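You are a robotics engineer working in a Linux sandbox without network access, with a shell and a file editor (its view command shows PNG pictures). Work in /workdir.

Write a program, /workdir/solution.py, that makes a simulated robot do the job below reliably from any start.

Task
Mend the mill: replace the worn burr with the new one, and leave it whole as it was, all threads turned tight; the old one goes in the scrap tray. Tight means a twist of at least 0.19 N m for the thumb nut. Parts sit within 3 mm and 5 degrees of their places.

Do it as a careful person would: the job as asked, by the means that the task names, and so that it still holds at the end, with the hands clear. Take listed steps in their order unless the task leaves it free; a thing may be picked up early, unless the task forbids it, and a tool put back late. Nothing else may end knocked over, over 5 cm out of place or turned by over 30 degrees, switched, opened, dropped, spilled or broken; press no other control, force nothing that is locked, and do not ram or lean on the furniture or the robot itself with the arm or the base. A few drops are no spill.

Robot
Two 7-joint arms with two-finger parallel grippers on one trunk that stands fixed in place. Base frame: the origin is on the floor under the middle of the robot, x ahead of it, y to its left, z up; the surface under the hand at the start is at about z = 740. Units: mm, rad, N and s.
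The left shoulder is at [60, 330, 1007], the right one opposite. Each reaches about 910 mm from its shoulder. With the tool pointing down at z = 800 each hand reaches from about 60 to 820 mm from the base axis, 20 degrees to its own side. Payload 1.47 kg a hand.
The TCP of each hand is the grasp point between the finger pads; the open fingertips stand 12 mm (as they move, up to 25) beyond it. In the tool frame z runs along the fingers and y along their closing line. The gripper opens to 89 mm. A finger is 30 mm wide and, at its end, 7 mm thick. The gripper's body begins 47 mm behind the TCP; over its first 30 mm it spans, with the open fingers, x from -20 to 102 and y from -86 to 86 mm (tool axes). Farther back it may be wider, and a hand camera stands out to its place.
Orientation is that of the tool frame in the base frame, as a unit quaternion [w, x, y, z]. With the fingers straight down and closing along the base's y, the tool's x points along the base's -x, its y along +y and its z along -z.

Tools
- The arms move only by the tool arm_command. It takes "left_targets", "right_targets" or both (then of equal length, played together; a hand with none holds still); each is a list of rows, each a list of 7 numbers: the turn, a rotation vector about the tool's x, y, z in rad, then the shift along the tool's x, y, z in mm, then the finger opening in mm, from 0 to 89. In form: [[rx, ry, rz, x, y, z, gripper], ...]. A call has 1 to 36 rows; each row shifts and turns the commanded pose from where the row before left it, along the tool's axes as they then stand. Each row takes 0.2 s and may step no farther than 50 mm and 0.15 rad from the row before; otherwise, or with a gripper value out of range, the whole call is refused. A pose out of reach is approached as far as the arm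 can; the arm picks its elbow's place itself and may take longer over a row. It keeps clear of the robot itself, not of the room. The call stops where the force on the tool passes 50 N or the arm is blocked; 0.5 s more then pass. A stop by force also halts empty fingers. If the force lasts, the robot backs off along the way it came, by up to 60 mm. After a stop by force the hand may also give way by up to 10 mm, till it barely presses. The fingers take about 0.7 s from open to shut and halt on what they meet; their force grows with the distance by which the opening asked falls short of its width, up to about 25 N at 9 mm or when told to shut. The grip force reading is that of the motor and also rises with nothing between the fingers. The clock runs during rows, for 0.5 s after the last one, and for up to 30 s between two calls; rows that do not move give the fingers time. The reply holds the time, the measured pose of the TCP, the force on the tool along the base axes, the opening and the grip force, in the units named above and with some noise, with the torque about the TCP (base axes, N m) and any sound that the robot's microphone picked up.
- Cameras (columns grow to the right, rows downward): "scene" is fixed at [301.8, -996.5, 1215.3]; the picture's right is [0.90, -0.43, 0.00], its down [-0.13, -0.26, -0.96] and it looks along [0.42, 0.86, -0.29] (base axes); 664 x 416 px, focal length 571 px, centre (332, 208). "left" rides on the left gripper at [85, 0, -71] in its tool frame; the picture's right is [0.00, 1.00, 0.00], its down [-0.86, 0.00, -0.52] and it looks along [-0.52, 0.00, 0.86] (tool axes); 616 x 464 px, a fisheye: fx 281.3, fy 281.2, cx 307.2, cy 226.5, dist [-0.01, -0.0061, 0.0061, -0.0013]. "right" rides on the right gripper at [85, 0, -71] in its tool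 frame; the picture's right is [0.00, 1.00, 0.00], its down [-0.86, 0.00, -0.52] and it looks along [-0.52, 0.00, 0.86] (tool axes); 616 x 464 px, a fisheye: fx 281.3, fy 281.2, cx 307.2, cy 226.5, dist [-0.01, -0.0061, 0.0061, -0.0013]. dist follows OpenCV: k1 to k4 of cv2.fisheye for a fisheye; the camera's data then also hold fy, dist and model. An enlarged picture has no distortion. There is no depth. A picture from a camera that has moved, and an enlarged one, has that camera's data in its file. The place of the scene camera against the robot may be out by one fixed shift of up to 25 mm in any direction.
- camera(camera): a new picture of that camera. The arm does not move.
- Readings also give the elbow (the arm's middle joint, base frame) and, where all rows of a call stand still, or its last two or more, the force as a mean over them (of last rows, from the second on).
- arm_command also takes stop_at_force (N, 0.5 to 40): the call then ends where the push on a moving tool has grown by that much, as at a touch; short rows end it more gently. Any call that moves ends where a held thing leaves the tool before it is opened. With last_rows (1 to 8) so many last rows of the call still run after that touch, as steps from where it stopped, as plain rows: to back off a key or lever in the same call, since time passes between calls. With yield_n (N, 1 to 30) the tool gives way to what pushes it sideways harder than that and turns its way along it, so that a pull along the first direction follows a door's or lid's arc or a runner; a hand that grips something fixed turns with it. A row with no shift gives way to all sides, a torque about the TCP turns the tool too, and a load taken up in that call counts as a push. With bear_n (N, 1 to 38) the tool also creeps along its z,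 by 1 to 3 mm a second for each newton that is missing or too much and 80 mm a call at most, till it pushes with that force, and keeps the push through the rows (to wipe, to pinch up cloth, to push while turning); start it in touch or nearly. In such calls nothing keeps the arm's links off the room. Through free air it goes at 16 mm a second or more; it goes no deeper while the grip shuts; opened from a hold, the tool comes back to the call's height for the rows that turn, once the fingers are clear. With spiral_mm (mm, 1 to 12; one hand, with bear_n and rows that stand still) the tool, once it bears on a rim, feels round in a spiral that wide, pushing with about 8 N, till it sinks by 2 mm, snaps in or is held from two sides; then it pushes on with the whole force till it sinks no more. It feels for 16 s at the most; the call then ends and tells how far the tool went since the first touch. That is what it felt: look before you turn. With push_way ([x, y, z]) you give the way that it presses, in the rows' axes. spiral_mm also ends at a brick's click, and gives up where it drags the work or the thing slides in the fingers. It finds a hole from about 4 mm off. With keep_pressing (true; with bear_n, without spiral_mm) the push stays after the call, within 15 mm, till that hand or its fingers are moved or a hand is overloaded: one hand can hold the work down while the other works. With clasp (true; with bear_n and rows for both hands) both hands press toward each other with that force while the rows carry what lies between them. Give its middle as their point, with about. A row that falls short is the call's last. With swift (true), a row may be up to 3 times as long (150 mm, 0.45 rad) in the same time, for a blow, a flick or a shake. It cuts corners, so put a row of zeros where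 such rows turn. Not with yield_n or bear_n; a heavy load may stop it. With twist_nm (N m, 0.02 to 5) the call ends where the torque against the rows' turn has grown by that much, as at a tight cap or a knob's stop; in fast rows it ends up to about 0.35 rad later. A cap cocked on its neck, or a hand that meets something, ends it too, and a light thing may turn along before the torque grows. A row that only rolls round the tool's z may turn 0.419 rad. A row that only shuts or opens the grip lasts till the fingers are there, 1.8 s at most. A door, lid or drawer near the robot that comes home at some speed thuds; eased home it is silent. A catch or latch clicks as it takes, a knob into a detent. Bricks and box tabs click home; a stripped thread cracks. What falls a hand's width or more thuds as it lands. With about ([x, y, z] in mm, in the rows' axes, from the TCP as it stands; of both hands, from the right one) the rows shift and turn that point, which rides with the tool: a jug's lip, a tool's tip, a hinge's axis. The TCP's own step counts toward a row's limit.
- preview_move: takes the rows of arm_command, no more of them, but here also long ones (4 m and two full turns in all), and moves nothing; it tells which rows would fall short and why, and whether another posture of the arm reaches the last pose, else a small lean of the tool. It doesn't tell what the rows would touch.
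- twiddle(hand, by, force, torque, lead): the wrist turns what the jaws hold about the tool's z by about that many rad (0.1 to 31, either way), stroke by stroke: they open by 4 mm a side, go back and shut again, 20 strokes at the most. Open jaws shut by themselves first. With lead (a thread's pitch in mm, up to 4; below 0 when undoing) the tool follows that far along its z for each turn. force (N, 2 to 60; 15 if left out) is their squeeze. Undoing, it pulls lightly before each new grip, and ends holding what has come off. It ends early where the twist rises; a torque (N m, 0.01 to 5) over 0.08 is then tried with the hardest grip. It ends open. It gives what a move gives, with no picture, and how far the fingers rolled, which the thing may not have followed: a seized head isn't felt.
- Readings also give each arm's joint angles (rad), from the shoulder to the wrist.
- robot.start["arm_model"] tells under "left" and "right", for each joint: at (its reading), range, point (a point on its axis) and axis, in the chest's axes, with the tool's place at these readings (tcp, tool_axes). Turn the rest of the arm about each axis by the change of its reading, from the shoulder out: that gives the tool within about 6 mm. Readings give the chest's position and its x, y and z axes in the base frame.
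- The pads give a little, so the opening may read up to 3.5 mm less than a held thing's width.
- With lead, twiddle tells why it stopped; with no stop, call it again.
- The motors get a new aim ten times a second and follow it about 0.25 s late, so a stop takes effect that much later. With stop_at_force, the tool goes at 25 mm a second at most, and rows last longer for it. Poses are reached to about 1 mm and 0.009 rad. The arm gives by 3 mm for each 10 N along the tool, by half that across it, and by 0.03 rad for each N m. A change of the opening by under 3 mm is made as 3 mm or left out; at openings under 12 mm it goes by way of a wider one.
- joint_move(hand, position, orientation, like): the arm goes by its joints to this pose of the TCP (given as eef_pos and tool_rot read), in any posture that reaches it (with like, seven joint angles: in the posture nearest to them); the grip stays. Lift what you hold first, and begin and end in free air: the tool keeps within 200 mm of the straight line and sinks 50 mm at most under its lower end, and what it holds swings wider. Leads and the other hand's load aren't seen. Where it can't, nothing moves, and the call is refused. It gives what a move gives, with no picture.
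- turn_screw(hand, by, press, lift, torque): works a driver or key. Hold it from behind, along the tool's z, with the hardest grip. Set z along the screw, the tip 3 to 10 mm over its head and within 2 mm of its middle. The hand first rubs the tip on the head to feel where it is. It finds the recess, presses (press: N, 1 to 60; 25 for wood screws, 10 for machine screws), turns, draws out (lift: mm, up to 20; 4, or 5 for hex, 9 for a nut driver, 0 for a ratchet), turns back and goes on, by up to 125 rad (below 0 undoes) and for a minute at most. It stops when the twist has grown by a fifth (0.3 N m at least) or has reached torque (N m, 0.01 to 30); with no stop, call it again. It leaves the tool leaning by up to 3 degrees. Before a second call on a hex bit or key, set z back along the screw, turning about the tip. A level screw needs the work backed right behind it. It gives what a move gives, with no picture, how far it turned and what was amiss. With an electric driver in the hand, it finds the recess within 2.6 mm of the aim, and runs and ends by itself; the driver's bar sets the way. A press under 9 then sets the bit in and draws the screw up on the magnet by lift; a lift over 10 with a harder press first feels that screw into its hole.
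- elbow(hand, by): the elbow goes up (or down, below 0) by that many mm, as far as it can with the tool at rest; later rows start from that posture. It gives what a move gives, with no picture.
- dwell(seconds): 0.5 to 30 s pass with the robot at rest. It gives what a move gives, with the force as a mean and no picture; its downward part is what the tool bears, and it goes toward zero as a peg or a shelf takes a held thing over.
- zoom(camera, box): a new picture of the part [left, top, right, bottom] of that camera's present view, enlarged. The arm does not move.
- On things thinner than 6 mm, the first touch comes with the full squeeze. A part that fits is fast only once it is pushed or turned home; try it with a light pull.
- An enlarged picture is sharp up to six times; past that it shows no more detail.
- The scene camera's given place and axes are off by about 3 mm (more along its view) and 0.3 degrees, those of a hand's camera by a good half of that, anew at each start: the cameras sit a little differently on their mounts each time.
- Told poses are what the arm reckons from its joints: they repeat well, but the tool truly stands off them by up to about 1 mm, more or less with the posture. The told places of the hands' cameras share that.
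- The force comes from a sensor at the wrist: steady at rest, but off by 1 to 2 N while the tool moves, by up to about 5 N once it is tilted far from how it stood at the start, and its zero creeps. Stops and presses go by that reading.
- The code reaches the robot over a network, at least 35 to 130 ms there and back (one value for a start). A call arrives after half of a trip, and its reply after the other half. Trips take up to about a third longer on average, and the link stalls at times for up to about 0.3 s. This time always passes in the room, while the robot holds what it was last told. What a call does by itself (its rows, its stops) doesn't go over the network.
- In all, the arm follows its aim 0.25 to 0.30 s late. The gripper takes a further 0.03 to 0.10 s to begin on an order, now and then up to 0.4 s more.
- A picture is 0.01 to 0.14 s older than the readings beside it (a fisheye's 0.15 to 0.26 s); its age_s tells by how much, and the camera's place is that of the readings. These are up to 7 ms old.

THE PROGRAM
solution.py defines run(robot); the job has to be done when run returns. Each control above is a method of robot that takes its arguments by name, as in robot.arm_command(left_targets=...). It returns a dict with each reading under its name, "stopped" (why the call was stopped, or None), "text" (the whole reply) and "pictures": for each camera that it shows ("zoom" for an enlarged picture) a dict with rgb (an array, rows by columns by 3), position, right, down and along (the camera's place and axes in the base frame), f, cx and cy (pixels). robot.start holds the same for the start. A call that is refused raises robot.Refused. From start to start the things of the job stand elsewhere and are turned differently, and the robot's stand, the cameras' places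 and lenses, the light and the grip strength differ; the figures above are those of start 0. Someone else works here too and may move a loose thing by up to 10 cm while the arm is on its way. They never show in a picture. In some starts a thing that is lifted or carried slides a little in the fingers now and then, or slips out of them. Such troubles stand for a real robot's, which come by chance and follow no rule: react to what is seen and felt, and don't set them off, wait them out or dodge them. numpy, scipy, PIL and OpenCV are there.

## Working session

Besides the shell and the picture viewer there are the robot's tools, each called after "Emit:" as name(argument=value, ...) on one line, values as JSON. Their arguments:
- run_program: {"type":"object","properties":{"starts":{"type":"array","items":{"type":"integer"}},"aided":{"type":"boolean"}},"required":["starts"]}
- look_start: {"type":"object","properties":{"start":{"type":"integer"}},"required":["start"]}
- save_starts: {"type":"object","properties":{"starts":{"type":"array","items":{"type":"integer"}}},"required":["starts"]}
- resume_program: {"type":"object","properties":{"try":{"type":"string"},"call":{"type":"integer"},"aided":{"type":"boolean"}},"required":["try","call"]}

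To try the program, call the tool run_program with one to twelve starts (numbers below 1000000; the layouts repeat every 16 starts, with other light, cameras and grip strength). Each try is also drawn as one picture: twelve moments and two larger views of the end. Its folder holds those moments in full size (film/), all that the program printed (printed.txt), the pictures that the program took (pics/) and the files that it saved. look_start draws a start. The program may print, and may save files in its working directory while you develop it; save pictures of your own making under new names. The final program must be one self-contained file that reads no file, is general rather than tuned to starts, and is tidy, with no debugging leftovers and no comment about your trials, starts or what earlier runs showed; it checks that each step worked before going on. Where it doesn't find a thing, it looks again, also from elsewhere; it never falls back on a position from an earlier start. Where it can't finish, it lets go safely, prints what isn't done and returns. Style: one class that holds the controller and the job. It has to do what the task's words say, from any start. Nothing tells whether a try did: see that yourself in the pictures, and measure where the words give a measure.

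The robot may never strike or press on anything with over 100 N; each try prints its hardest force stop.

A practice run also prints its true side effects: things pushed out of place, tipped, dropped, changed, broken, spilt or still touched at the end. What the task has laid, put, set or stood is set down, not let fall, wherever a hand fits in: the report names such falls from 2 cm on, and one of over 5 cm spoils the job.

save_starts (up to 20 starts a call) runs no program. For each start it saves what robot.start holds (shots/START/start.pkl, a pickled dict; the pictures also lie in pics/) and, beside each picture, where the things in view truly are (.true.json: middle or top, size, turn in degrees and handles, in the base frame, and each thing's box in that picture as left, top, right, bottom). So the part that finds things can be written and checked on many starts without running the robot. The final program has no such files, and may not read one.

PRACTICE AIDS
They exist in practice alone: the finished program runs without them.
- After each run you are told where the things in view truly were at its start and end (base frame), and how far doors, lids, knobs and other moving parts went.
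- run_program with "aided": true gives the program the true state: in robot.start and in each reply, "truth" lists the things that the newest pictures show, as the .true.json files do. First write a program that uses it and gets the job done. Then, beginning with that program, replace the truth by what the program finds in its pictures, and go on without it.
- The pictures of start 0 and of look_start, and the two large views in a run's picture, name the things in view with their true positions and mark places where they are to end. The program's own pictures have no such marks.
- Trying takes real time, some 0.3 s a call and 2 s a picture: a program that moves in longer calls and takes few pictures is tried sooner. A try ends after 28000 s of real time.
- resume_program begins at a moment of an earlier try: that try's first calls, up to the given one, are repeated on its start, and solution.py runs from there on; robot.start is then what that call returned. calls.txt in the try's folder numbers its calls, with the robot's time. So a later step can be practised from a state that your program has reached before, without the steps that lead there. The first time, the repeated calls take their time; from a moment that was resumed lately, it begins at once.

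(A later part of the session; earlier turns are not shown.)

```bash
cd /workdir && cat src/head.py
```

```text
"""Mends a hand mill: takes it apart, swaps the worn burr for the new one and builds it up again.

Poses are 4 x 4 matrices in the base frame (mm, rad). A part's pose lies at the middle of its foot, with z
along its bore. Parts are found, on the table and in the fingers, by fitting their edges to the hand cameras'
pictures. A LookupError means that a part is not where it should be, and the step is tried again;
a RuntimeError ends the job.
"""
from dataclasses import dataclass

import cv2
import numpy as np
from scipy.optimize import least_squares
from scipy.spatial.transform import Rotation

TABLE = 740.0
ABOVE_MILL = TABLE + 183
LOOKOUT = TABLE + 300
GRID = np.dstack([*np.mgrid[250:1000:5, -650:650:5], np.full((150, 260), TABLE)])
SIDE = {'left': 1, 'right': -1}
TWIST = 2.0
PITCH = 1.0

# Colours as log(R/G) and log(G/B) against the table's, each with its tolerance.
BARE = (0.0, 0.0, 0.11, 0.15)
BRASS = (0.24, 0.88, 0.22, 0.40)
BROWN = (0.31, 0.12, 0.16, 0.22)
STEEL = (-0.04, -0.07, 0.16, 0.25)
RED = (0.68, -0.08, 0.27, 0.20)


@dataclass
class Part:
    """The shape and look of a thing, and how it is held."""
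    posts: list                 # upright cylinders that enclose it: x, radius, height
    colour: tuple
    patch: list = ()            # points that show the colour
    rings: list = ()            # round edges: radius, height, half arc seen in degrees (below 0: far side), lobes
    lines: list = ()            # straight edges
    brim: tuple = (0, 0)        # radius and height of a top that hides the edges under it
    spin: float = 0.0           # how far it can turn about its bore before it looks the same
    seat: float = 0.0           # the height of its foot on the mill
    play: tuple = (0.5, 0.5, 8, 0, 0)      # how far it may shift and tilt there
    slack: tuple = (9, 1.5, 9, 0, 0.35)    # how far it may shift and tilt in the fingers
    pinch: tuple = (0, 0, 0)    # where the pads meet it
    depth: float = 0.0          # how far beyond the TCP that is
    roll: float = 0.0           # the hand's sideways lean
    heading: float = np.pi / 2  # the hand's usual yaw, toward its own side
    tilts: tuple = (0.0,)       # the forward leans of the hand that the hold allows
    gap: float = 48             # the opening on the way in
    width: tuple = (20, 28)     # the opening in a good hold

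    @property
    def extent(self):
        return max(x + radius for x, radius, _ in self.posts)


def cross(radius, height):
    return [(radius, 0, height), (-radius, 0, height), (0, radius, height), (0, -radius, height)]


BURR = dict(posts=[(0, 24, 46)], patch=[*cross(8, 46), (0, 0, 12)],
            rings=[(5.35, 46, 180), (10.15, 46, 180), (11, 45, 90), (23.6, 1.5, 85)],
            play=(0.5, 0.5, 1, 0, 0), seat=65, pinch=(0, 0, 39), depth=21, tilts=np.radians([0, 10, 20, 30]), gap=52, width=(17, 26))
PARTS = {
    'mill': Part(
        posts=[(0, 85, 10), (0, 62, 76), (0, 5, 169)], colour=BRASS, patch=cross(30, 119), pinch=(0, 0, 140),
        rings=[(46, 129, 180), (44.5, 129, 180), (44.5, 125.3, -70), (3.35, 174, 180), (12.2, 174, -100)]),
    'scrap tray': Part(posts=[(0, 85, 25)], colour=RED),
    'thumb nut': Part(
        posts=[(0, 13, 17)], colour=BRASS, patch=cross(8, 17), spin=0.3, seat=157, pinch=(0, 0, 11), depth=16,
        rings=[(3.35, 17, 180), (12.12, 17, 180, 0.35), (12.6, 5.7, 70, 0.35)]),
    'crank': Part(
        posts=[(0, 12, 14), (43, 20, 6), (86, 12, 38)], colour=BROWN, patch=[(86, 0, 14), (86, 0, 20), (86, 0, 26)],
        rings=[(4.9, 14, 125), (11.8, 14, 180), (11.8, 0.1, 70)], spin=np.pi, seat=143, pinch=(0, 0, 8), depth=18.5,
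        play=(1.2, 1.2, 8, 0, 0.1),
        lines=[((20, 7, 5.5), (72, 7, 5.5)), ((20, -7, 5.5), (72, -7, 5.5)), ((3.3, -2.8, 14), (3.3, 2.8, 14))]),
    'hopper': Part(
        posts=[(0, 46, 60)], colour=BRASS, patch=cross(30, 50),
        rings=[(46, 60, 180), (44.5, 60, 180), (44.5, 56.3, -80), (46, 56, 60), (37, 8, 60), (37, 12, 90), (28, 14, 60)],
        brim=(45.5, 60), play=(8, 8, 0, 0, 0), slack=(8, 8, 8, 0.2, 0.2),
        seat=69, pinch=(0, 43, 58), depth=3, roll=np.radians(38), heading=np.radians(170), gap=26, width=(4, 13)),
    'worn burr': Part(colour=BROWN, **BURR),
    'new burr': Part(colour=STEEL, **BURR),
}
THREAD_START = 6.0


def frame(position=(0, 0, 0), turn=(0, 0, 0)):
    pose = np.eye(4)
    pose[:3, :3] = Rotation.from_rotvec(turn).as_matrix()
    pose[:3, 3] = position
    return pose


def standing(xy, z, yaw=0.0):
    return frame((xy[0], xy[1], z), (0, 0, yaw))


def carried(pose, points):
    return np.asarray(points, float) @ pose[:3, :3].T + pose[:3, 3]


def turn_of(pose):
    return Rotation.from_matrix(pose[:3, :3]).as_rotvec()


def yaw_of(pose):
    return np.arctan2(pose[1, 0], pose[0, 0])


def wrapped(angle):
    return (angle + np.pi) % (2 * np.pi) - np.pi


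DOWN = frame(turn=(0, np.pi, 0))
BACK = frame((0, 0, -55))
inverse = np.linalg.inv
norm = np.linalg.norm


def camera_frame(picture):
    axes = Rotation.from_matrix(np.column_stack([picture['right'], picture['down'], picture['along']]))
    return frame(picture['position'], axes.as_rotvec())


def project(view, points):
    """The pixels at which a view shows these points."""
    x, y, z = np.moveaxis((points - view['pose'][:3, 3]) @ view['pose'][:3, :3], -1, 0)
    if view.get('model') == 'fisheye':
        radius = np.hypot(x, y)
        angle = np.arctan2(radius, z)
        scale = angle * np.polyval([*view['dist'][::-1], 1], angle ** 2) / np.maximum(radius, 1e-9)
    else:
        scale = 1 / np.maximum(z, 1e-3)
    return np.stack([view['cx'] + view['f'] * x * scale, view['cy'] + view.get('fy', view['f']) * y * scale], -1)


def sample(image, pixels):
    return cv2.remap(image, pixels.astype(np.float32), None, cv2.INTER_LINEAR)


def tints(rgb):
    level = np.log(cv2.GaussianBlur(rgb, (0, 0), 1.2).astype(np.float32) + 6)
    return level[..., :2] - level[..., 1:]


def likeness(view, colour):
    """For each pixel, from 0 to 1, how well it has this colour."""
    off = (tints(view['rgb']) - view['table'] - colour[:2]) / colour[2:]
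    return np.exp(-(off ** 2).sum(-1) ** 2).astype(np.float32)


def edge_field(view, blur):
    """The colour gradient as a doubled-angle vector with its strength, so that light and dark sides count alike."""
    image = cv2.GaussianBlur(np.log(view['rgb'].astype(np.float32) + 25), (0, 0), blur)
    gx, gy = cv2.Sobel(image, -1, 1, 0) * blur / 8, cv2.Sobel(image, -1, 0, 1) * blur / 8
    return np.dstack([(gx * gx - gy * gy).sum(2), (2 * gx * gy).sum(2), (gx * gx + gy * gy).sum(2)])


def across(field, normals):
    """The part of sampled edge strength that lies across these normals."""
    nx, ny = normals[..., 0], normals[..., 1]
    return field[..., 0] * (nx * nx - ny * ny) + field[..., 1] * 2 * nx * ny


def outline(part, pose, view):
    """Points on those edges of a part that the view can show, each with a close neighbour: shape (2, n, 3)."""
    eye = carried(inverse(pose), view['pose'][:3, 3])
    pieces = []
    for radius, height, half, *lobe in part.rings:
        count = int(np.clip(np.sqrt(radius) * abs(half) / 18, 10, 48)) * (1 + len(lobe))
        angle = np.arctan2(eye[1], eye[0]) + np.pi * (half < 0) + np.radians(half) * np.linspace(-1, 1, count + 1)
        angle = (angle[1:] + angle[:-1]) / 2 + [[0], [0.01]]
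        radius = radius + sum(lobe) * np.cos(18 * angle)
        pieces.append(np.stack([radius * np.cos(angle), radius * np.sin(angle), np.full_like(angle, height)], -1))
    for start, end in np.array(part.lines, float):
        shares = np.linspace(0, 1, int(4 + norm(end - start) / 4)) + [[0], [0.002]]
        pieces.append(start + shares[..., None] * (end - start))
    pairs = np.concatenate(pieces, 1)
    rays = np.linspace(carried(pose, pairs[0]), view['pose'][:3, 3], 120)
    x, y, z = np.moveaxis(carried(inverse(view['tool']), rays), -1, 0)
    y = abs(y) - view['opening'] / 2 - 1.5
    hidden = ((abs(x) < 13) & (z < 25) & (y > 0) & (y < 8 + (25 - z) / 2)).any(0)
    (radius, top), points = part.brim, pairs[0]
    crossing = points + (eye - points) * (top - points[:, 2:]) / (eye[2] - points[:, 2:])
    hidden |= (points[:, 2] < top - 3.8) & (norm(crossing[:, :2], axis=1) < radius)
    return pairs[:, ~hidden] if hidden.mean() < 0.6 else pairs


def shifted(points, pose, pivot, moves):
    """A part's points in the base frame for each small move (shift, then turn about the pivot) from its pose."""
    turns = Rotation.from_rotvec(moves[:, 3:]).as_matrix().transpose(0, 2, 1)
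    return carried(pose, (points[..., None, :, :] - pivot) @ turns + pivot + moves[:, None, :3])


def traced(view, pairs):
    """Pixels and picture normals of pairs of neighbouring edge points."""
    pixels, beside = project(view, pairs)
    normals = (beside - pixels)[..., ::-1] * [1, -1]
    return pixels, normals / (norm(normals, axis=-1, keepdims=True) + 1e-12)


def nearest_edges(field, pixels, normals, reach):
    """The strongest edge within reach of each pixel along its normal, and a weight for how clear it is."""
    steps = np.linspace(-reach, reach, 21)
    found = sample(field, pixels[:, None] + steps[:, None] * normals[:, None])
    strength = np.sqrt(np.maximum(0, across(found, normals[:, None])))
    before, here, after = strength[:, :-2], strength[:, 1:-1], strength[:, 2:]
    peaks = here * (here > before) * (here >= after)
    best = np.arange(len(pixels)), (peaks * np.exp(-(steps[1:-1] / reach) ** 2)).argmax(1)
    bend = np.minimum(before[best] - 2 * here[best] + after[best], -1e-9)
    offset = steps[1:-1][best[1]] + reach / 10 * np.clip((before[best] - after[best]) / (2 * bend), -0.5, 0.5)
    return pixels + offset[:, None] * normals, peaks[best] ** 2 / (found[:, 1:-1, 2][best] + 0.02 ** 2)


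def fit_part(view, part, pose, span):
    """Searches round a pose, by the span of three shifts and three turns in its own axes, for the best fit of a part.

    Gives that pose and its score: the share of the part's edges that show there, less if the colour is wrong.
    """
    span, pivot = np.array(span, float), np.array(part.pinch, float)
    pairs, patch, colour = outline(part, pose, view), np.array(part.patch, float), likeness(view, part.colour)
    scale = view['f'] / norm(carried(pose, pivot) - view['pose'][:3, 3])
    fields = {blur: edge_field(view, max(0.9, blur * scale)) for blur in (1.4, 0.8, 0.4, 0.2)}
    probes = np.vstack([np.zeros(6), np.eye(6) * 1e-3])

    def score(moves, blur, every=1):
        pixels, normals = traced(view, shifted(pairs[:, ::every], pose, pivot, moves))
        found = sample(fields[blur], pixels)
        tint = sample(colour, project(view, shifted(patch, pose, pivot, moves))).mean(1)
        return (across(found, normals) / (found[..., 2] + 0.025 ** 2)).mean(1) - np.maximum(0, 0.35 - tint)

    def settled(move, first):
        for blur, reach in ((0.8, 2.5), (0.4, 1.6), (0.4, 1.0), (0.2, 0.7), (0.2, 0.5), (0.2, 0.5))[first:]:
            pixels, normals = traced(view, shifted(pairs, pose, pivot, move + probes))
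            found, weight = nearest_edges(fields[blur], pixels[0], normals[0], max(2.0, reach * scale))
            miss = ((pixels - found) * normals[0]).sum(-1)
            weight = weight / np.hypot(1, miss[0] / max(1.0, blur * scale))
            slopes = (miss[1:] - miss[0]).T * 1e3 * span * weight[:, None]
            step = np.linalg.solve(slopes.T @ slopes + 4 * np.eye(6), slopes.T @ (miss[0] * weight))
            move = np.clip(move - span * step, -span, span)
        return move

    random = np.random.default_rng(0)
    moves = random.uniform(-1, 1, (int(6000 + 1.5 * span[0] * span[1]), 6)) * span
    scores = np.concatenate([score(some, 1.4, 2) for some in np.array_split(moves, len(moves) // 3000)])
    close = moves[:4000] * random.uniform(0, 1, (4000, 1)) ** np.array([1, 1, 1, 1, 1, 0])
    seeds = [np.zeros(6), *close[np.argsort(-score(close, 0.4, 2))[:3]]]
    moves = np.repeat(moves[np.argsort(-scores)[:100]], 40, 0)
    moves = np.clip(moves + random.normal(size=moves.shape) * [1, 1, 1, 0.025, 0.025, 0.025], -span, span)
    moves[::2, 5] = random.uniform(-1, 1, len(moves) // 2) * span[5]
    moves = moves[np.argsort(-score(moves, 0.8, 2))]
    while len(moves) and len(seeds) < 22:
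        seeds.append(moves[0])
        moves = moves[norm((moves - moves[0]) * [1, 1, 1, 30, 30, 30], axis=1) > 1.5]
    moves = np.array([settled(seed, first) for seed in seeds for first in (0, 3)])
    scores = (score(moves, 0.2) + score(moves, 0.4)) / 2
    move = moves[scores.argmax()]
    return pose @ frame(pivot + move[:3], move[3:]) @ frame(-pivot), scores.max()


def grip_on(part, tilt=0.0):
    """The tool's pose in a part's frame; the tilt leans the fingers toward the camera's side."""
    return frame(part.pinch) @ DOWN @ frame(turn=(part.roll, tilt, 0)) @ frame((0, 0, -part.depth))


def hand_shape(opening):
    """Balls (x, y, z, radius) in the tool frame that stand for the fingers and the gripper's body."""
    fingers = [(0, side * (opening / 2 + out), z, 15) for side in (-1, 1) for out, z in ((0, 25), (20, -20))]
    body = [(x, y, z, 20) for z in (-47, -110, -180) for x in range(z // 5, 100, 28) for y in (-50, -17, 17, 50)]
    return np.array(fingers + body, float)


def part_shape(part):
    return np.array([(x, 0, 0, radius) for x, radius, _ in part.posts], float)


def placed(pose, balls):
    return np.column_stack([carried(pose, balls[:, :3]), balls[:, 3]])


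def distances(balls, posts):
    """How far each ball lies beside, and how far above, each post (x, y, top, radius)."""
    beside = norm(balls[:, None, :2] - posts[:, :2], axis=-1) - balls[:, 3:] - posts[:, 3]
    return beside, balls[:, 2:3] - posts[:, 2]


def from_shoulder(hand, pose):
    return pose[:3, 3] - (60, SIDE[hand] * 330, 1007)


def bearing(hand, pose):
    x, y, _ = from_shoulder(hand, pose)
    return np.arctan2(y, x)


def twist_of(hand, pose):
    """How far the hand is rolled from the middle of its wrist's range."""
    return wrapped(yaw_of(pose @ DOWN) - bearing(hand, pose) - np.pi)


def overreach(hand, pose):
    """By how much the arm is too short for a pose; below 0 it reaches."""
    offset, along = from_shoulder(hand, pose), pose[:3, 2]
    outward = np.cross((offset[1], -offset[0], 0), along)
    return norm(offset - 247 * along - 76 * outward / norm(outward)) - 638


def within_reach(hand, pose):
    """The pose, drawn toward the shoulder as far as the arm needs."""
    while overreach(hand, pose) > 0:
        pose = frame(from_shoulder(hand, pose) * (-0.01, -0.01, 0)) @ pose
    return pose


def at_height(pose, z):
    return frame((0, 0, z - pose[2, 3])) @ pose


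def straight_way(hand, start, end, step):
    """Poses from start to end in a straight line, rolling the way round that the wrist allows."""
    swing = bearing(hand, end) + twist_of(hand, end) - bearing(hand, start) - twist_of(hand, start)
    lean = turn_of(inverse(start) @ frame(turn=(0, 0, -swing)) @ end)
    count = int(max(norm((end - start)[:3, 3]) / step, (abs(swing) + norm(lean)) / 0.145)) + 1
    poses = []
    for share in np.linspace(0, 1, count + 1):
        poses.append(frame(turn=(0, 0, swing * share)) @ start @ frame(turn=lean * share))
        poses[-1][:3, 3] = (start + share * (end - start))[:3, 3]
    return poses


def on_mill(place):
    return place[2, 3] > TABLE + 30
```

```bash
cd /workdir && cat src/job.py
```

```text
class MillMender:
    """Controls both arms and does the job. The right hand works on the mill, the left one serves the scrap tray."""

    def __init__(self, robot):
        self.robot, self.reply, self.rested = robot, robot.start, False
        self.aim = {hand: self.pose(hand) for hand in SIDE}
        self.opening = dict.fromkeys(SIDE, 89.0)
        self.mount = {hand: inverse(self.aim[hand]) @ camera_frame(robot.start['pictures'][hand]) for hand in SIDE}
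        self.lens = dict.fromkeys(SIDE, np.eye(4))
        self.table_tint = {}
        self.bare = np.zeros(GRID.shape[:2], bool)
        self.at = {}
        self.hand, self.load, self.hold = 'right', None, None
        self.yaw = {name: -part.heading for name, part in PARTS.items()}
        self.crank_seen = False

    # Moving

    def call(self, control, **arguments):
        self.reply = getattr(self.robot, control)(**arguments)
        self.rested = control == 'dwell'

    def pose(self, hand=None):
        hand = hand or self.hand
        turn = Rotation.from_quat(np.roll(self.reply[hand + '_tool_rot'], -1))
        return frame(self.reply[hand + '_eef_pos'], turn.as_rotvec())

    def follow(self, steps, **options):
        """Moves the hand by steps given in its own axes; tells whether it got through them unstopped."""
        hand = self.hand
        rows = [np.round([*turn_of(step), *step[:3, 3], self.opening[hand]], 6).tolist() for step in steps]
        for first in range(0, len(rows), 36):
            self.call('arm_command', **{hand + '_targets': rows[first:first + 36]}, **options)
            if self.reply['stopped'] or 'bear_n' in options:
                self.aim[hand] = self.pose()
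                return not self.reply['stopped']
        for step in steps:
            self.aim[hand] = self.aim[hand] @ step
        return True

    def move(self, target, step=30, **options):
        way = straight_way(self.hand, self.aim[self.hand], target, step)
        free = self.follow([inverse(here) @ there for here, there in zip(way, way[1:])], **options)
        if not free and 'stop_at_force' in options:
            reached = self.pose()
            self.aim[self.hand] = min(straight_way(self.hand, way[0], target, 0.3),
                                      key=lambda pose: norm((pose - reached)[:3, 3]))
        return free

    def grip(self, opening):
        self.opening[self.hand] = opening
        self.follow([np.eye(4)])

    def roll(self, angle, opening, sink=0.0, **options):
        """Sets the opening, sinks a little and rolls round the tool's axis, clockwise for an angle above 0."""
        count = int(abs(angle) / 0.41) + 1
        self.opening[self.hand] = opening
        return self.follow([np.eye(4), frame((0, 0, sink))] + [frame(turn=(0, 0, angle / count))] * count, **options)

    def trim(self):
        """Draws the reckoned aim part of the way to the reading, which scatters round the true one."""
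        off = inverse(self.aim[self.hand]) @ self.pose()
        share = 0.4 if norm(off[:3, 3]) < 3 else 1
        self.aim[self.hand] = self.aim[self.hand] @ frame(off[:3, 3] * share, turn_of(off) * share)

    def travel(self, target, opening=None):
        """Goes up as far as the things on the way demand, across, and down to the target."""
        self.trim()
        hand, start = self.hand, self.aim[self.hand]
        opening = self.opening[hand] if opening is None else opening
        balls = hand_shape(max(opening, self.reply[hand + '_opening']))
        if self.load:
            balls = np.vstack([balls, placed(inverse(self.hold), part_shape(PARTS[self.load]))])
        height = TABLE
        for pose in straight_way(hand, start, target, 15):
            beside, above = distances(placed(pose, balls), self.posts())
            lowest = min(above[beside < 25].min(initial=np.inf), placed(pose, balls)[:, 2].min() - TABLE - 15)
            height = max(height, pose[2, 3] + 12 - lowest)
        legs = [(at_height(start, height), 30)] * int(start[2, 3] < height - 1)
        legs += [(at_height(target, height), 40), (target, 25)] if target[2, 3] < height - 1 else [(target, 40)]
        for pose, step in legs:
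            if not self.move(pose, step):
                self.check_load()
                raise LookupError(f'the {hand} hand was stopped on its way')
            self.trim()
        if norm((self.pose() - target)[:3, 3]) > 6:
            raise LookupError(f'the {hand} hand fell short of its aim')
        if opening != self.opening[hand]:
            self.grip(opening)
        self.check_load()

    def home(self):
        return standing((520, SIDE[self.hand] * 400), LOOKOUT + 20, SIDE[self.hand] * np.pi / 2) @ DOWN

    def unfold(self):
        """Takes the empty hand home by its joints, elbow up and wrist in the middle of its range."""
        hand, home = self.hand, self.home()
        like = [-SIDE[hand] * bearing(hand, home), 0.3, 0, 1.5, 0, 1.2, SIDE[hand] * twist_of(hand, home)]
        orientation = np.roll(Rotation.from_matrix(home[:3, :3]).as_quat(), 1)
        self.call('joint_move', hand=hand, position=home[:3, 3].tolist(), orientation=orientation.tolist(),
                  like=[float(angle) for angle in like])
        self.aim[hand] = self.pose()

    def use(self, hand):
        """Sends the hand at work home before the other one takes over."""
        if hand != self.hand:
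            self.travel(self.home())
            self.hand = hand

    # Seeing

    def look(self, centre=None, size=0.0):
        """A view from the hand's camera: the whole of it, or enlarged to this size (mm) round a point."""
        hand = self.hand
        if not self.rested:
            self.call('dwell', seconds=0.5)
        if centre is None:
            picture = self.robot.camera(camera=hand)['pictures'][hand]
        else:
            camera = dict(self.robot.start['pictures'][hand], pose=self.pose() @ self.mount[hand])
            half = np.clip(camera['f'] * size / norm(centre - camera['pose'][:3, 3]), 52, 200)
            middle = np.clip(project(camera, centre), half, np.array(camera['rgb'].shape[1::-1]) - half)
            box = [int(edge) for edge in (*middle - half, *middle + half)]
            picture = self.robot.zoom(camera=hand, box=box)['pictures']['zoom']
        return dict(picture, pose=camera_frame(picture) @ self.lens[hand], tool=self.pose(),
                    opening=self.reply[hand + '_opening'], table=self.table_tint.get(hand))

    def map_table(self):
        """Notes where the table shows bare from here; the first look also gives the table's colour."""
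        view = self.look()
        pixels = project(view, GRID)
        lit = sample(view['rgb'], pixels).max(-1) > 60
        if view['table'] is None:
            view['table'] = self.table_tint[self.hand] = np.median(sample(tints(view['rgb']), pixels)[lit], 0)
        plain = (sample(edge_field(view, 1.2), pixels)[..., 2] < 0.03 ** 2) & lit
        bare = cv2.medianBlur(np.uint8(plain & (sample(likeness(view, BARE), pixels) > 0.5)), 5)
        self.bare |= cv2.morphologyEx(bare, cv2.MORPH_OPEN, np.ones((11, 11), np.uint8)) > 0

    def posts(self, without=(), strange=False):
        """The known things as posts (x, y, top, radius); with strange, also all else that isn't bare table."""
        known = {name: [(*carried(pose, (x, 0, top)), radius) for x, radius, top in PARTS[name].posts]
                 for name, pose in self.at.items()}
        posts = [post for name in known if name not in (self.load, *without) for post in known[name]]
        if strange:
            cells = GRID[::4, ::4][~self.bare[::4, ::4]]
            cells = np.column_stack([cells[:, :2], np.full((len(cells), 2), (LOOKOUT, 0))])
            posts += list(cells[distances(cells, np.vstack(list(known.values())))[0].min(1) > 40])
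        return np.reshape(posts, (-1, 4))

    def find(self, name, guess, span, enough=0.45):
        """The pose of a thing that stands within span of a guess, or None."""
        if name == 'scrap tray':
            return self.find_tray()
        part = PARTS[name]
        view = self.look(carried(guess, (0, 0, part.pinch[2] * 0.7)), span + part.extent + 5)
        pose, score = fit_part(view, part, guess, (*(part.play if on_mill(guess) else (span, span, 0, 0, 0)), part.spin))
        if span > 20:
            return self.find(name, pose, 8, 0.55) if score > 0.35 else None
        taken = any(norm((pose - place)[:3, 3]) < 12 for other, place in self.at.items()
                    if other != name and PARTS[other].seat and not on_mill(place))
        return pose if score > enough - 0.05 * on_mill(guess) and not taken else None

    def find_tray(self):
        view = self.look()
        red = sample(likeness(view, RED), project(view, GRID + (0, 0, 20))) > 0.5
        count, labels, stats, _ = cv2.connectedComponentsWithStats(np.uint8(red))
        if count < 2:
            return None
        cells = GRID[labels == 1 + stats[1:, cv2.CC_STAT_AREA].argmax()]
        middle, sides, _ = cv2.minAreaRect(np.float32(cells[:, :2]))
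        return standing(middle, TABLE + 4) if min(sides) > 50 else None

    def locate(self, name, near):
        """Looks for a thing from above: first near a pose, then over the table, ever farther from there."""
        hand = self.hand
        tiles = [standing((x, SIDE[hand] * y), TABLE, yaw_of(near)) for x in (450, 650, 850) for y in range(-150, 500, 200)]
        for guess in [near] + sorted(tiles, key=lambda tile: norm((tile - near)[:2, 3])):
            self.travel(within_reach(hand, standing(guess[:2, 3], LOOKOUT, SIDE[hand] * np.pi / 2) @ DOWN))
            self.map_table()
            place = self.find(name, guess, 8 if on_mill(guess) else 130)
            if place is not None:
                self.at[name] = place
                return place
        raise RuntimeError(f'the {name} is nowhere to be seen')

    def measure_mill(self):
        """Views the mill from several sides and solves for its axis and for the true seat of the hand's camera."""
        mill, rough, marks = PARTS['mill'], self.at['mill'], []
        for z, twist in ((LOOKOUT, 1.0), (ABOVE_MILL + 30, 1.8), (ABOVE_MILL + 30, 0), (ABOVE_MILL + 30, -1.8), (LOOKOUT, -1.8)):
            self.move(within_reach(self.hand, self.over_mill(z, twist)))
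            view = self.look(carried(rough, mill.pinch), 0.45 * (z - TABLE - 75))
            pose, score = fit_part(view, mill, rough, (8, 8, 8, 0, 0, 0))
            pairs = outline(mill, pose, view)
            pixels, normals = traced(view, carried(pose, pairs))
            found, weight = nearest_edges(edge_field(view, 1.0), pixels, normals, 2.5)
            weight = weight / np.hypot(1, ((pixels - found) * normals).sum(1) / 0.7)
            marks += [(view, pairs[0], found, normals * weight[:, None])] * int(score > 0.5)
        if len(marks) < 4:
            raise RuntimeError('the mill could not be measured')

        def misses(guess):
            lens, place = frame(guess[:3], guess[3:6] / 1000), standing(guess[6:], TABLE)
            return np.concatenate([guess[:3] / 2, guess[3:6] / 3] + [
                ((project(dict(view, pose=view['pose'] @ lens), carried(place, points)) - found) * normals).sum(1)
                for view, points, found, normals in marks])

        best = least_squares(misses, [0] * 6 + list(rough[:2, 3])).x
        self.lens[self.hand], self.at['mill'] = frame(best[:3], best[3:6] / 1000), standing(best[6:], TABLE)

    def over_mill(self, z, twist):
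        place = self.at['mill']
        return standing(place[:2, 3], z, bearing(self.hand, place) + np.pi + twist) @ DOWN

    def seat(self, name, turn=0.0):
        return standing(self.at['mill'][:2, 3], TABLE + PARTS[name].seat, self.yaw[name] + turn)

    # Holding

    def load_pose(self):
        return self.pose() @ inverse(self.hold)

    def check_load(self):
        """Raises if the opening shows that the load has left the fingers, and notes where to look for it."""
        name = self.load
        if name and not PARTS[name].width[0] < self.reply[self.hand + '_opening'] < PARTS[name].width[1]:
            place = self.load_pose()
            threaded = norm((place - self.at['mill'])[:2, 3]) < 10
            self.at[name] = self.seat(name, yaw_of(place) - self.yaw[name]) if threaded else standing(place[:2, 3], TABLE, yaw_of(place))
            self.load = None
            raise LookupError(f'the {name} is not in the fingers')

    def inspect_hold(self):
        """Measures how the load sits in the fingers."""
        part, guess = PARTS[self.load], self.load_pose()
        view = self.look(carried(guess, (part.posts[-1][0] / 4, 0, part.pinch[2] * 0.6)), min(part.extent + 25, 48 + 25 * bool(part.roll)))
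        pose, score = fit_part(view, part, guess, (*part.slack, min(part.spin, 0.3)))
        self.check_load()
        if score < 0.5:
            raise LookupError(f'the {self.load} does not show as it should in the fingers')
        if self.load != 'crank':
            pose = pose @ frame(turn=(0, 0, wrapped(yaw_of(guess) - yaw_of(pose))))
        self.hold = inverse(pose) @ self.pose()

    def plan_grip(self, name, place):
        """The heading and the hold that take a part with room round the hand and with reach to lift and seat it."""
        hand, part = self.hand, PARTS[name]
        usual = SIDE[hand] * part.heading
        headings = [yaw_of(place)] if name == 'crank' else usual + np.radians(np.arange(-180, 180, 15))
        posts = self.posts(without=list(PARTS) if on_mill(place) else [name], strange=not on_mill(place))

        def cost(option):
            heading, hold = option[0], grip_on(part, option[1])
            tool = standing(place[:2, 3], place[2, 3], heading) @ hold
            poses = [tool, standing(place[:2, 3], ABOVE_MILL, heading) @ hold]
            seat = self.seat(name, (heading - yaw_of(place)) * (name == 'hopper'))
            poses += [at_height(seat, ABOVE_MILL) @ hold] * (hand == 'right')
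            room = np.maximum(*distances(placed(tool, hand_shape(part.gap)), posts)).min(initial=np.inf)
            return (10 * max(0, *(overreach(hand, pose) for pose in poses)) + 2 * max(0, 20 - room)
                    + 500 * max(0, abs(twist_of(hand, tool)) - TWIST) + 10 * abs(wrapped(heading - usual)) + 60 * option[1])

        heading, tilt = min(((heading, tilt) for heading in headings for tilt in part.tilts), key=cost)
        return heading, grip_on(part, tilt)

    def take(self, name):
        """Picks a part off the mill or the table and lifts it clear."""
        part, place = PARTS[name], self.at[name]
        if not on_mill(place):
            place = self.locate(name, place)
        heading, hold = self.plan_grip(name, place)
        if name == 'thumb nut' and on_mill(place):
            heading = yaw_of(self.over_mill(0, -TWIST) @ DOWN)
        self.travel(standing(place[:2, 3], place[2, 3], heading) @ hold @ BACK, part.gap)
        seen = self.find(name, place, 12)
        if seen is None:
            self.at[name] = at_height(place, TABLE)
            raise LookupError(f'the {name} is not where it was')
        if name == 'crank':
            heading = yaw_of(seen)
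        if name == 'hopper' or name == 'crank' and not self.crank_seen:
            self.yaw[name] += heading - yaw_of(place)
            self.crank_seen = True
        if on_mill(seen) and name != 'hopper':
            seen = at_height(self.seat(name), place[2, 3] if abs((seen - place)[2, 3]) < 4 else seen[2, 3])
        self.at[name] = standing(seen[:2, 3], seen[2, 3], heading)
        self.move(self.at[name] @ hold @ BACK)
        if not self.move(self.at[name] @ hold, 5, stop_at_force=6):
            raise LookupError(f'the fingers touched something on their way to the {name}')
        if name == 'thumb nut' and on_mill(seen):
            self.unscrew()
        self.grip(0)
        self.load, self.hold = name, hold
        self.check_load()
        self.lift()

    def lift(self):
        """Draws the load straight up, off the spindle or a little off the table."""
        place = self.load_pose()
        rise = ABOVE_MILL - place[2, 3] if norm((place - self.at['mill'])[:2, 3]) < 10 else 15
        free = self.move(frame((0, 0, rise)) @ self.aim[self.hand], 5, stop_at_force=25)
        self.check_load()
        if not free:
            raise LookupError(f'the {self.load} did not lift freely')

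    def lower(self, goal, clear, force):
        """Lines the load up above its goal and lowers it till it touches; gives the height that is then left."""
        above = frame((0, 0, clear)) @ goal
        self.travel(above @ self.hold)
        self.inspect_hold()
        self.move(above @ self.hold, 10)
        self.move(frame((0, 0, -4)) @ goal @ self.hold, 4, stop_at_force=force)
        self.check_load()
        return (self.load_pose() - goal)[2, 3]

    def release(self, place):
        """Opens, backs off along the fingers and gives the pose in which the part is then seen."""
        name, self.load = self.load, None
        self.at[name] = place
        self.grip(PARTS[name].gap)
        self.move(self.aim[self.hand] @ BACK, 12)
        seen = self.find(name, place, 8)
        if seen is None:
            raise LookupError(f'the {name} does not stand where it was put')
        self.at[name] = seen
        return seen

    def set_down(self, goal, clear=25):
        if self.lower(goal, clear, 3) > 5:
            self.bare &= norm((GRID - goal[:3, 3])[..., :2], axis=-1) > 40
            raise LookupError(f'something is in the way under the {self.load}')
        return self.release(goal)

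    def recover(self):
        """Leaves the hand empty and in free air after a step has gone wrong."""
        try:
            self.check_load()
            if self.load:
                self.lift()
                self.park()
        except LookupError as trouble:
            print(trouble)
        if self.load:
            self.move(at_height(self.load_pose(), TABLE - 4) @ self.hold, 5, stop_at_force=4)
            self.load = None
        if self.opening[self.hand] == 0:
            self.grip(min(89, self.reply[self.hand + '_opening'] + 20))
        self.move(self.aim[self.hand] @ BACK, 5, stop_at_force=10)

    # The job

    def park(self):
        """Stands the load on a free spot near the mill; the worn burr goes where both hands reach it."""
        name, part = self.load, PARTS[self.load]
        hands = list(SIDE) if name == 'worn burr' or self.hand == 'left' else [self.hand]
        posts = self.posts(strange=True)

        def cost(spot):
            own = np.maximum(*distances(placed(spot, part_shape(part)), posts)).min()
            fingers = np.maximum(*distances(placed(spot @ self.hold, hand_shape(part.gap)), posts)).min()
            far = [norm(from_shoulder(hand, spot)[:2]) for hand in hands]
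            return (norm((spot - self.at['mill'])[:2, 3]) + 10 * max(0, 70 - own) + 10 * max(0, 25 - fingers)
                    + 10 * max(0, max(far) - 620) + 10 * max(0, 400 - min(far)))

        spots = [standing(cell[:2], TABLE, SIDE[self.hand] * part.heading) for cell in GRID[::5, ::5][self.bare[::5, ::5]]]
        self.set_down(min(spots, key=cost))

    def scrap(self):
        """Stands the load in the middle of the tray."""
        tray = self.at['scrap tray']
        for _ in range(4):
            goal = standing(tray[:2, 3], tray[2, 3], SIDE[self.hand] * np.pi / 2)
            self.travel(frame((0, 0, 60)) @ goal @ self.hold)
            tray = self.find_tray()
            tray = self.at['scrap tray'] = self.locate('scrap tray', goal) if tray is None else tray
            if norm((tray - goal)[:2, 3]) < 15:
                break
        seen, tray = self.set_down(goal, 60), self.find_tray()
        if tray is None or norm((tray - seen)[:2, 3]) > 40:
            raise LookupError('the worn burr is not in the tray')

    def fit(self):
        """Lowers the load over the spindle on to its seat."""
        name = self.load
        seat = self.seat(name)
        goal = frame((0, 0, THREAD_START * (name == 'thumb nut'))) @ seat
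        left = self.lower(goal, ABOVE_MILL - goal[2, 3], 5)
        for _ in range(2):
            if left > 2.5:
                self.follow([np.eye(4)] * 3, bear_n=8, spiral_mm=3, push_way=(-self.pose()[2, :3]).tolist())
                self.move(at_height(self.aim[self.hand], (goal @ self.hold)[2, 3] - 4), 4, stop_at_force=5)
                self.check_load()
                left = (self.load_pose() - goal)[2, 3]
        if left > 2.5:
            raise LookupError(f'the {name} stays {left:.0f} mm above its seat')
        if name == 'thumb nut':
            self.screw_on()
            self.tighten()
        off = inverse(seat) @ self.release(seat)
        if norm(off[:3, 3]) > 2.7 or name == 'crank' and abs(yaw_of(off)) > 0.05:
            raise LookupError(f'the {name} is not on its seat')

    def unscrew(self):
        """Turns the nut off stroke by stroke, till it follows a light pull."""
        lead = PITCH * TWIST / np.pi
        needed = (TABLE + PARTS['thumb nut'].seat + THREAD_START - self.at['thumb nut'][2, 3]) / lead
        for stroke in range(1, 20):
            self.roll(-2 * TWIST, 0, -0.7 * lead)
            here = self.aim[self.hand]
            if stroke >= needed:
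                if self.move(frame((0, 0, 8)) @ here, 1.2, stop_at_force=9):
                    return
                self.move(here)
            self.roll(2 * TWIST, 36, -0.3 * lead * (stroke < needed))
            if stroke >= needed:
                self.move(frame((0, 0, -0.7 * lead)) @ self.aim[self.hand])
        raise RuntimeError('the thumb nut does not come off')

    def screw_on(self):
        """Starts the nut about its own axis, then runs it down stroke by stroke till the twist rises."""
        lead, lowest = PITCH * TWIST / np.pi, (self.seat('thumb nut') @ grip_on(PARTS['thumb nut']))[2, 3]
        turn = inverse(self.hold) @ frame((0, 0, -0.14 * PITCH / (2 * np.pi)), (0, 0, -0.14)) @ self.hold
        self.follow([turn] * int((twist_of(self.hand, self.aim[self.hand]) + TWIST) / 0.14), twist_nm=0.15)
        self.hold = grip_on(PARTS['thumb nut'])
        for stroke in range(1, 16):
            self.roll(-2 * TWIST, 36)
            self.move(self.over_mill(max(lowest, lowest + THREAD_START - stroke * lead) + 0.5, TWIST))
            if not self.roll(2 * TWIST, 0, 0.5, twist_nm=0.15):
                return
            self.check_load()
        raise LookupError('the thumb nut does not take the thread')

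    def tighten(self):
        """Turns the nut on slowly, reading the twist, till that is well past what is asked."""
        start = self.over_mill((self.seat('thumb nut') @ self.hold)[2, 3], 1.0)
        for _ in range(5):
            self.grip(36)
            self.move(start)
            self.trim()
            self.move(start)
            zero, peak = self.reply[self.hand + '_wrist_torque'][2], 0.0
            self.grip(0)
            for _ in range(20):
                self.follow([frame(turn=(0, 0, 0.03))] * 2 + [np.eye(4)] * 2)
                twist = self.reply[self.hand + '_wrist_torque'][2] - zero
                peak = max(peak, twist)
                if twist >= 0.28 or peak >= 0.23 and twist < peak - 0.03:
                    return
        raise RuntimeError('the thumb nut does not get tight')

    def survey(self):
        """Finds the tray, the mill and the new burr before anything is taken apart."""
        for self.hand in SIDE:
            self.unfold()
            self.map_table()
        self.use('left')
        self.locate('scrap tray', standing((520, 330), TABLE))
        self.use('right')
        self.locate('mill', standing((600, -50), TABLE))
        self.at.update({name: self.seat(name) for name in ('worn burr', 'hopper', 'crank', 'thumb nut')})
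        self.measure_mill()
        self.at.update({name: self.seat(name) for name in ('worn burr', 'hopper', 'crank', 'thumb nut')})
        self.locate('new burr', self.at['mill'] @ frame((0, -150, 0)))

    def shift(self, hand, name, put):
        """Takes a part and puts it somewhere, and starts over when it slips, is moved or doesn't fit."""
        self.use(hand)
        for _ in range(6):
            try:
                self.take(name)
                return put()
            except LookupError as trouble:
                print(f'Trying again: {trouble}.')
                self.recover()
        raise RuntimeError(f'the {name} could not be moved')

    def mend(self):
        steps = [(f'take off the {name}', 'right', name, self.park) for name in ('thumb nut', 'crank', 'hopper', 'worn burr')]
        steps += [('put the worn burr in the scrap tray', 'left', 'worn burr', self.scrap)]
        steps += [(f'fit the {name}', 'right', name, self.fit) for name in ('new burr', 'hopper', 'crank', 'thumb nut')]
        try:
            self.survey()
            while steps:
                self.shift(*steps[0][1:])
                steps.pop(0)
            print('The mill is mended.')
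        except (LookupError, RuntimeError, self.robot.Refused) as trouble:
            print(f'Stopped: {trouble}. Not done: {", ".join(step[0] for step in steps)}.')
            self.recover()
        self.travel(self.home())


def run(robot):
    MillMender(robot).mend()
```

```bash
cd /workdir && cat dev/hook.py mk.sh dev/ed.py; ls runs | tail -20
```

```text
# ---- dev hook ----
import pickle as _pk, sys as _sys, traceback as _tb
np.set_printoptions(precision=1, suppress=True, linewidth=220)
_TN = {'crank': 'mill crank', 'hopper': 'brass hopper', 'scrap tray': 'scrap'}
class _D: T = {}; k = 0; m = None; rel = None; n = 0
import builtins as _b
_f = open('log.txt', 'w')
def print(*a):
    _b.print(*a, file=_f, flush=True)
    if not str(a[0]).strip()[:1].isdigit() or (len(a) > 1 and a[1] in ('MOVED',)): _b.print(*[str(x)[:200] for x in a])
def _t(): return '%6.1f' % _D.m.reply['clock']
def _true(name):
    t = _D.T.get(_TN.get(name, name))
    if t is None: return None
    if 'centre' not in t: return np.array(t['top']), t
    c = np.array([*t['centre'][:2], t['foot_top_z'][0]]); a = np.radians(t['yaw'])
    if name == 'crank': c[:2] -= 43 * np.array([np.cos(a), np.sin(a)])
    return c, t
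def _vs(name, pose):
    r = _true(name)
    return '' if r is None else ' err %s yaw %s tilt %s' % (pose[:3, 3] - r[0], r[1]['yaw'], r[1].get('tilt'))
def _state(m):
    d, h = m.reply, m.hand
    return '%s p %s tw %.2f F %s T %s o %.1f q %s' % (h[0], np.array(d[h + '_eef_pos']), twist_of(h, m.pose()), np.array(d[h + '_force']), d[h + '_wrist_torque'][2], d[h + '_opening'], np.array(d[h + '_joint angles']))
def _note(m, d):
    for t in d.get('truth', []):
        o = _D.T.get(t['name']); c = np.array(t.get('centre', t.get('top')))
        if o and _TN.get(m.load, m.load) != t['name'] and t['name'] != 'thumb nut' + 'x' and norm(c - o.get('centre', o.get('top'))) > 9:
            print(_t(), 'MOVED', t['name'], o.get('centre', o.get('top')), '->', c, t['yaw'], t.get('tilt'))
        _D.T[t['name']] = t
    if m.load and _TN.get(m.load, m.load) in _D.T:
        t = _D.T[_TN.get(m.load, m.load)]; rel = carried(inverse(m.pose()), t['centre'])
        if _D.rel is not None and m.opening[m.hand] == 0 and (norm(rel - _D.rel[0]) > 2.5): print(_t(), 'SLID', m.load, _D.rel[0], rel, 'tilt', t['tilt'], t['centre'], _state(m)); _D.rel = None
        if _D.rel is None: _D.rel = (rel, t['tilt'])
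    else: _D.rel = None
_call = MillMender.call
def call(m, control, **a):
    _D.m = m; _call(m, control, **a); d = m.reply; _note(m, d); _D.n += 1
    for l in d['text'].split('\n'):
        if 'heard' in l or 'out of reach' in l or 'short' in l or 'spiral' in l or 'first touch' in l: print(_t(), 'TEXT', l[:260])
    if d['stopped'] and 'as much as was asked' not in d['stopped'] and 'amount asked' not in d['stopped']: print(_t(), 'STOP', d['stopped'][:130], _state(m))
MillMender.call = call
_fit = fit_part
def fit_part(view, part, pose, span):
    p, s = _fit(view, part, pose, span); name = [n for n in PARTS if PARTS[n] is part][0]; _D.k += 1
    d = inverse(pose) @ p; who = _sys._getframe(1).f_code.co_name
    print(_t(), '   %02d %s %s span %d score %.2f at %s d %s %s%s' % (_D.k, who, name, span[0], s, p[:3, 3], d[:3, 3], np.degrees(turn_of(d)), _vs(name, p)))
    _pk.dump(dict(view, rgb=cv2.imencode('.jpg', view['rgb'], [1, 95])[1], truth=dict(_D.T), name=name, guess=pose, span=span, found=p, score=s), open('%02d_%s_%s.pkl' % (_D.k, who, name.replace(' ', '')), 'wb'))
    return p, s
def _wrap(name, after):
    f = getattr(MillMender, name)
    def g(m, *a, **k):
        r = f(m, *a, **k); after(m, r, *a); return r
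    setattr(MillMender, name, g)
_wrap('measure_mill', lambda m, r: print(_t(), 'CAL', m.lens['right'][:3, 3], turn_of(m.lens['right']) * 1000, 'mill %.2f %.2f' % tuple(m.at['mill'][:2, 3])))
_wrap('plan_grip', lambda m, r, n, p: print(_t(), 'PLAN', n, 'heading %.0f' % np.degrees(r[0]), 'tilt %.0f' % np.degrees(np.arccos(-r[1][2, 2]))))
_wrap('take', lambda m, r, n: print(_t(), 'TOOK', n, _state(m)))
_wrap('lower', lambda m, r, g, *a: print(_t(), 'LOWER', m.load, g[:3, 3], 'left %.1f' % r, 'stop' if m.reply['stopped'] else 'NOSTOP', _state(m), _vs(m.load, g)))
_wrap('find_tray', lambda m, r: print(_t(), '   tray', None if r is None else (r[:3, 3], _vs('scrap tray', r))))
_wrap('screw_on', lambda m, r: print(_t(), 'ON', _state(m)))
_wrap('tighten', lambda m, r: print(_t(), 'TIGHT', _state(m), m.reply['right_grasp_force']))
def _end(m, r):
    print(_t(), 'END calls', _D.n, {n: (t.get('centre'), t['yaw'], t.get('tilt')) for n, t in _D.T.items() if 'centre' in t})
    cv2.imwrite('bare.png', np.uint8(m.bare[::-1, ::-1]) * 255)
_wrap('mend', _end)
#!/bin/bash
cd /workdir
if [ "$1" = final ]; then cat src/head.py src/job.py > solution.py; else cat src/head.py src/job.py dev/hook.py > solution.py; fi
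python -c "import solution" && wc -l solution.py
class Ed:
    def __init__(s,f): s.f=f; s.s=open(f).read()
    def __call__(s,a,b,n=1):
        assert s.s.count(a)==n,(s.s.count(a),a)
        s.s=s.s.replace(a,b); open(s.f,'w').write(s.s)
H=Ed('/workdir/src/head.py'); J=Ed('/workdir/src/job.py')
012_start7
013_start1
013_start8
013_start9
014_start1
014_start8
014_start9
015_start1
016_start0
016_start10
016_start11
016_start12
016_start13
016_start14
016_start2
016_start3
016_start4
016_start5
016_start6
016_start7
```

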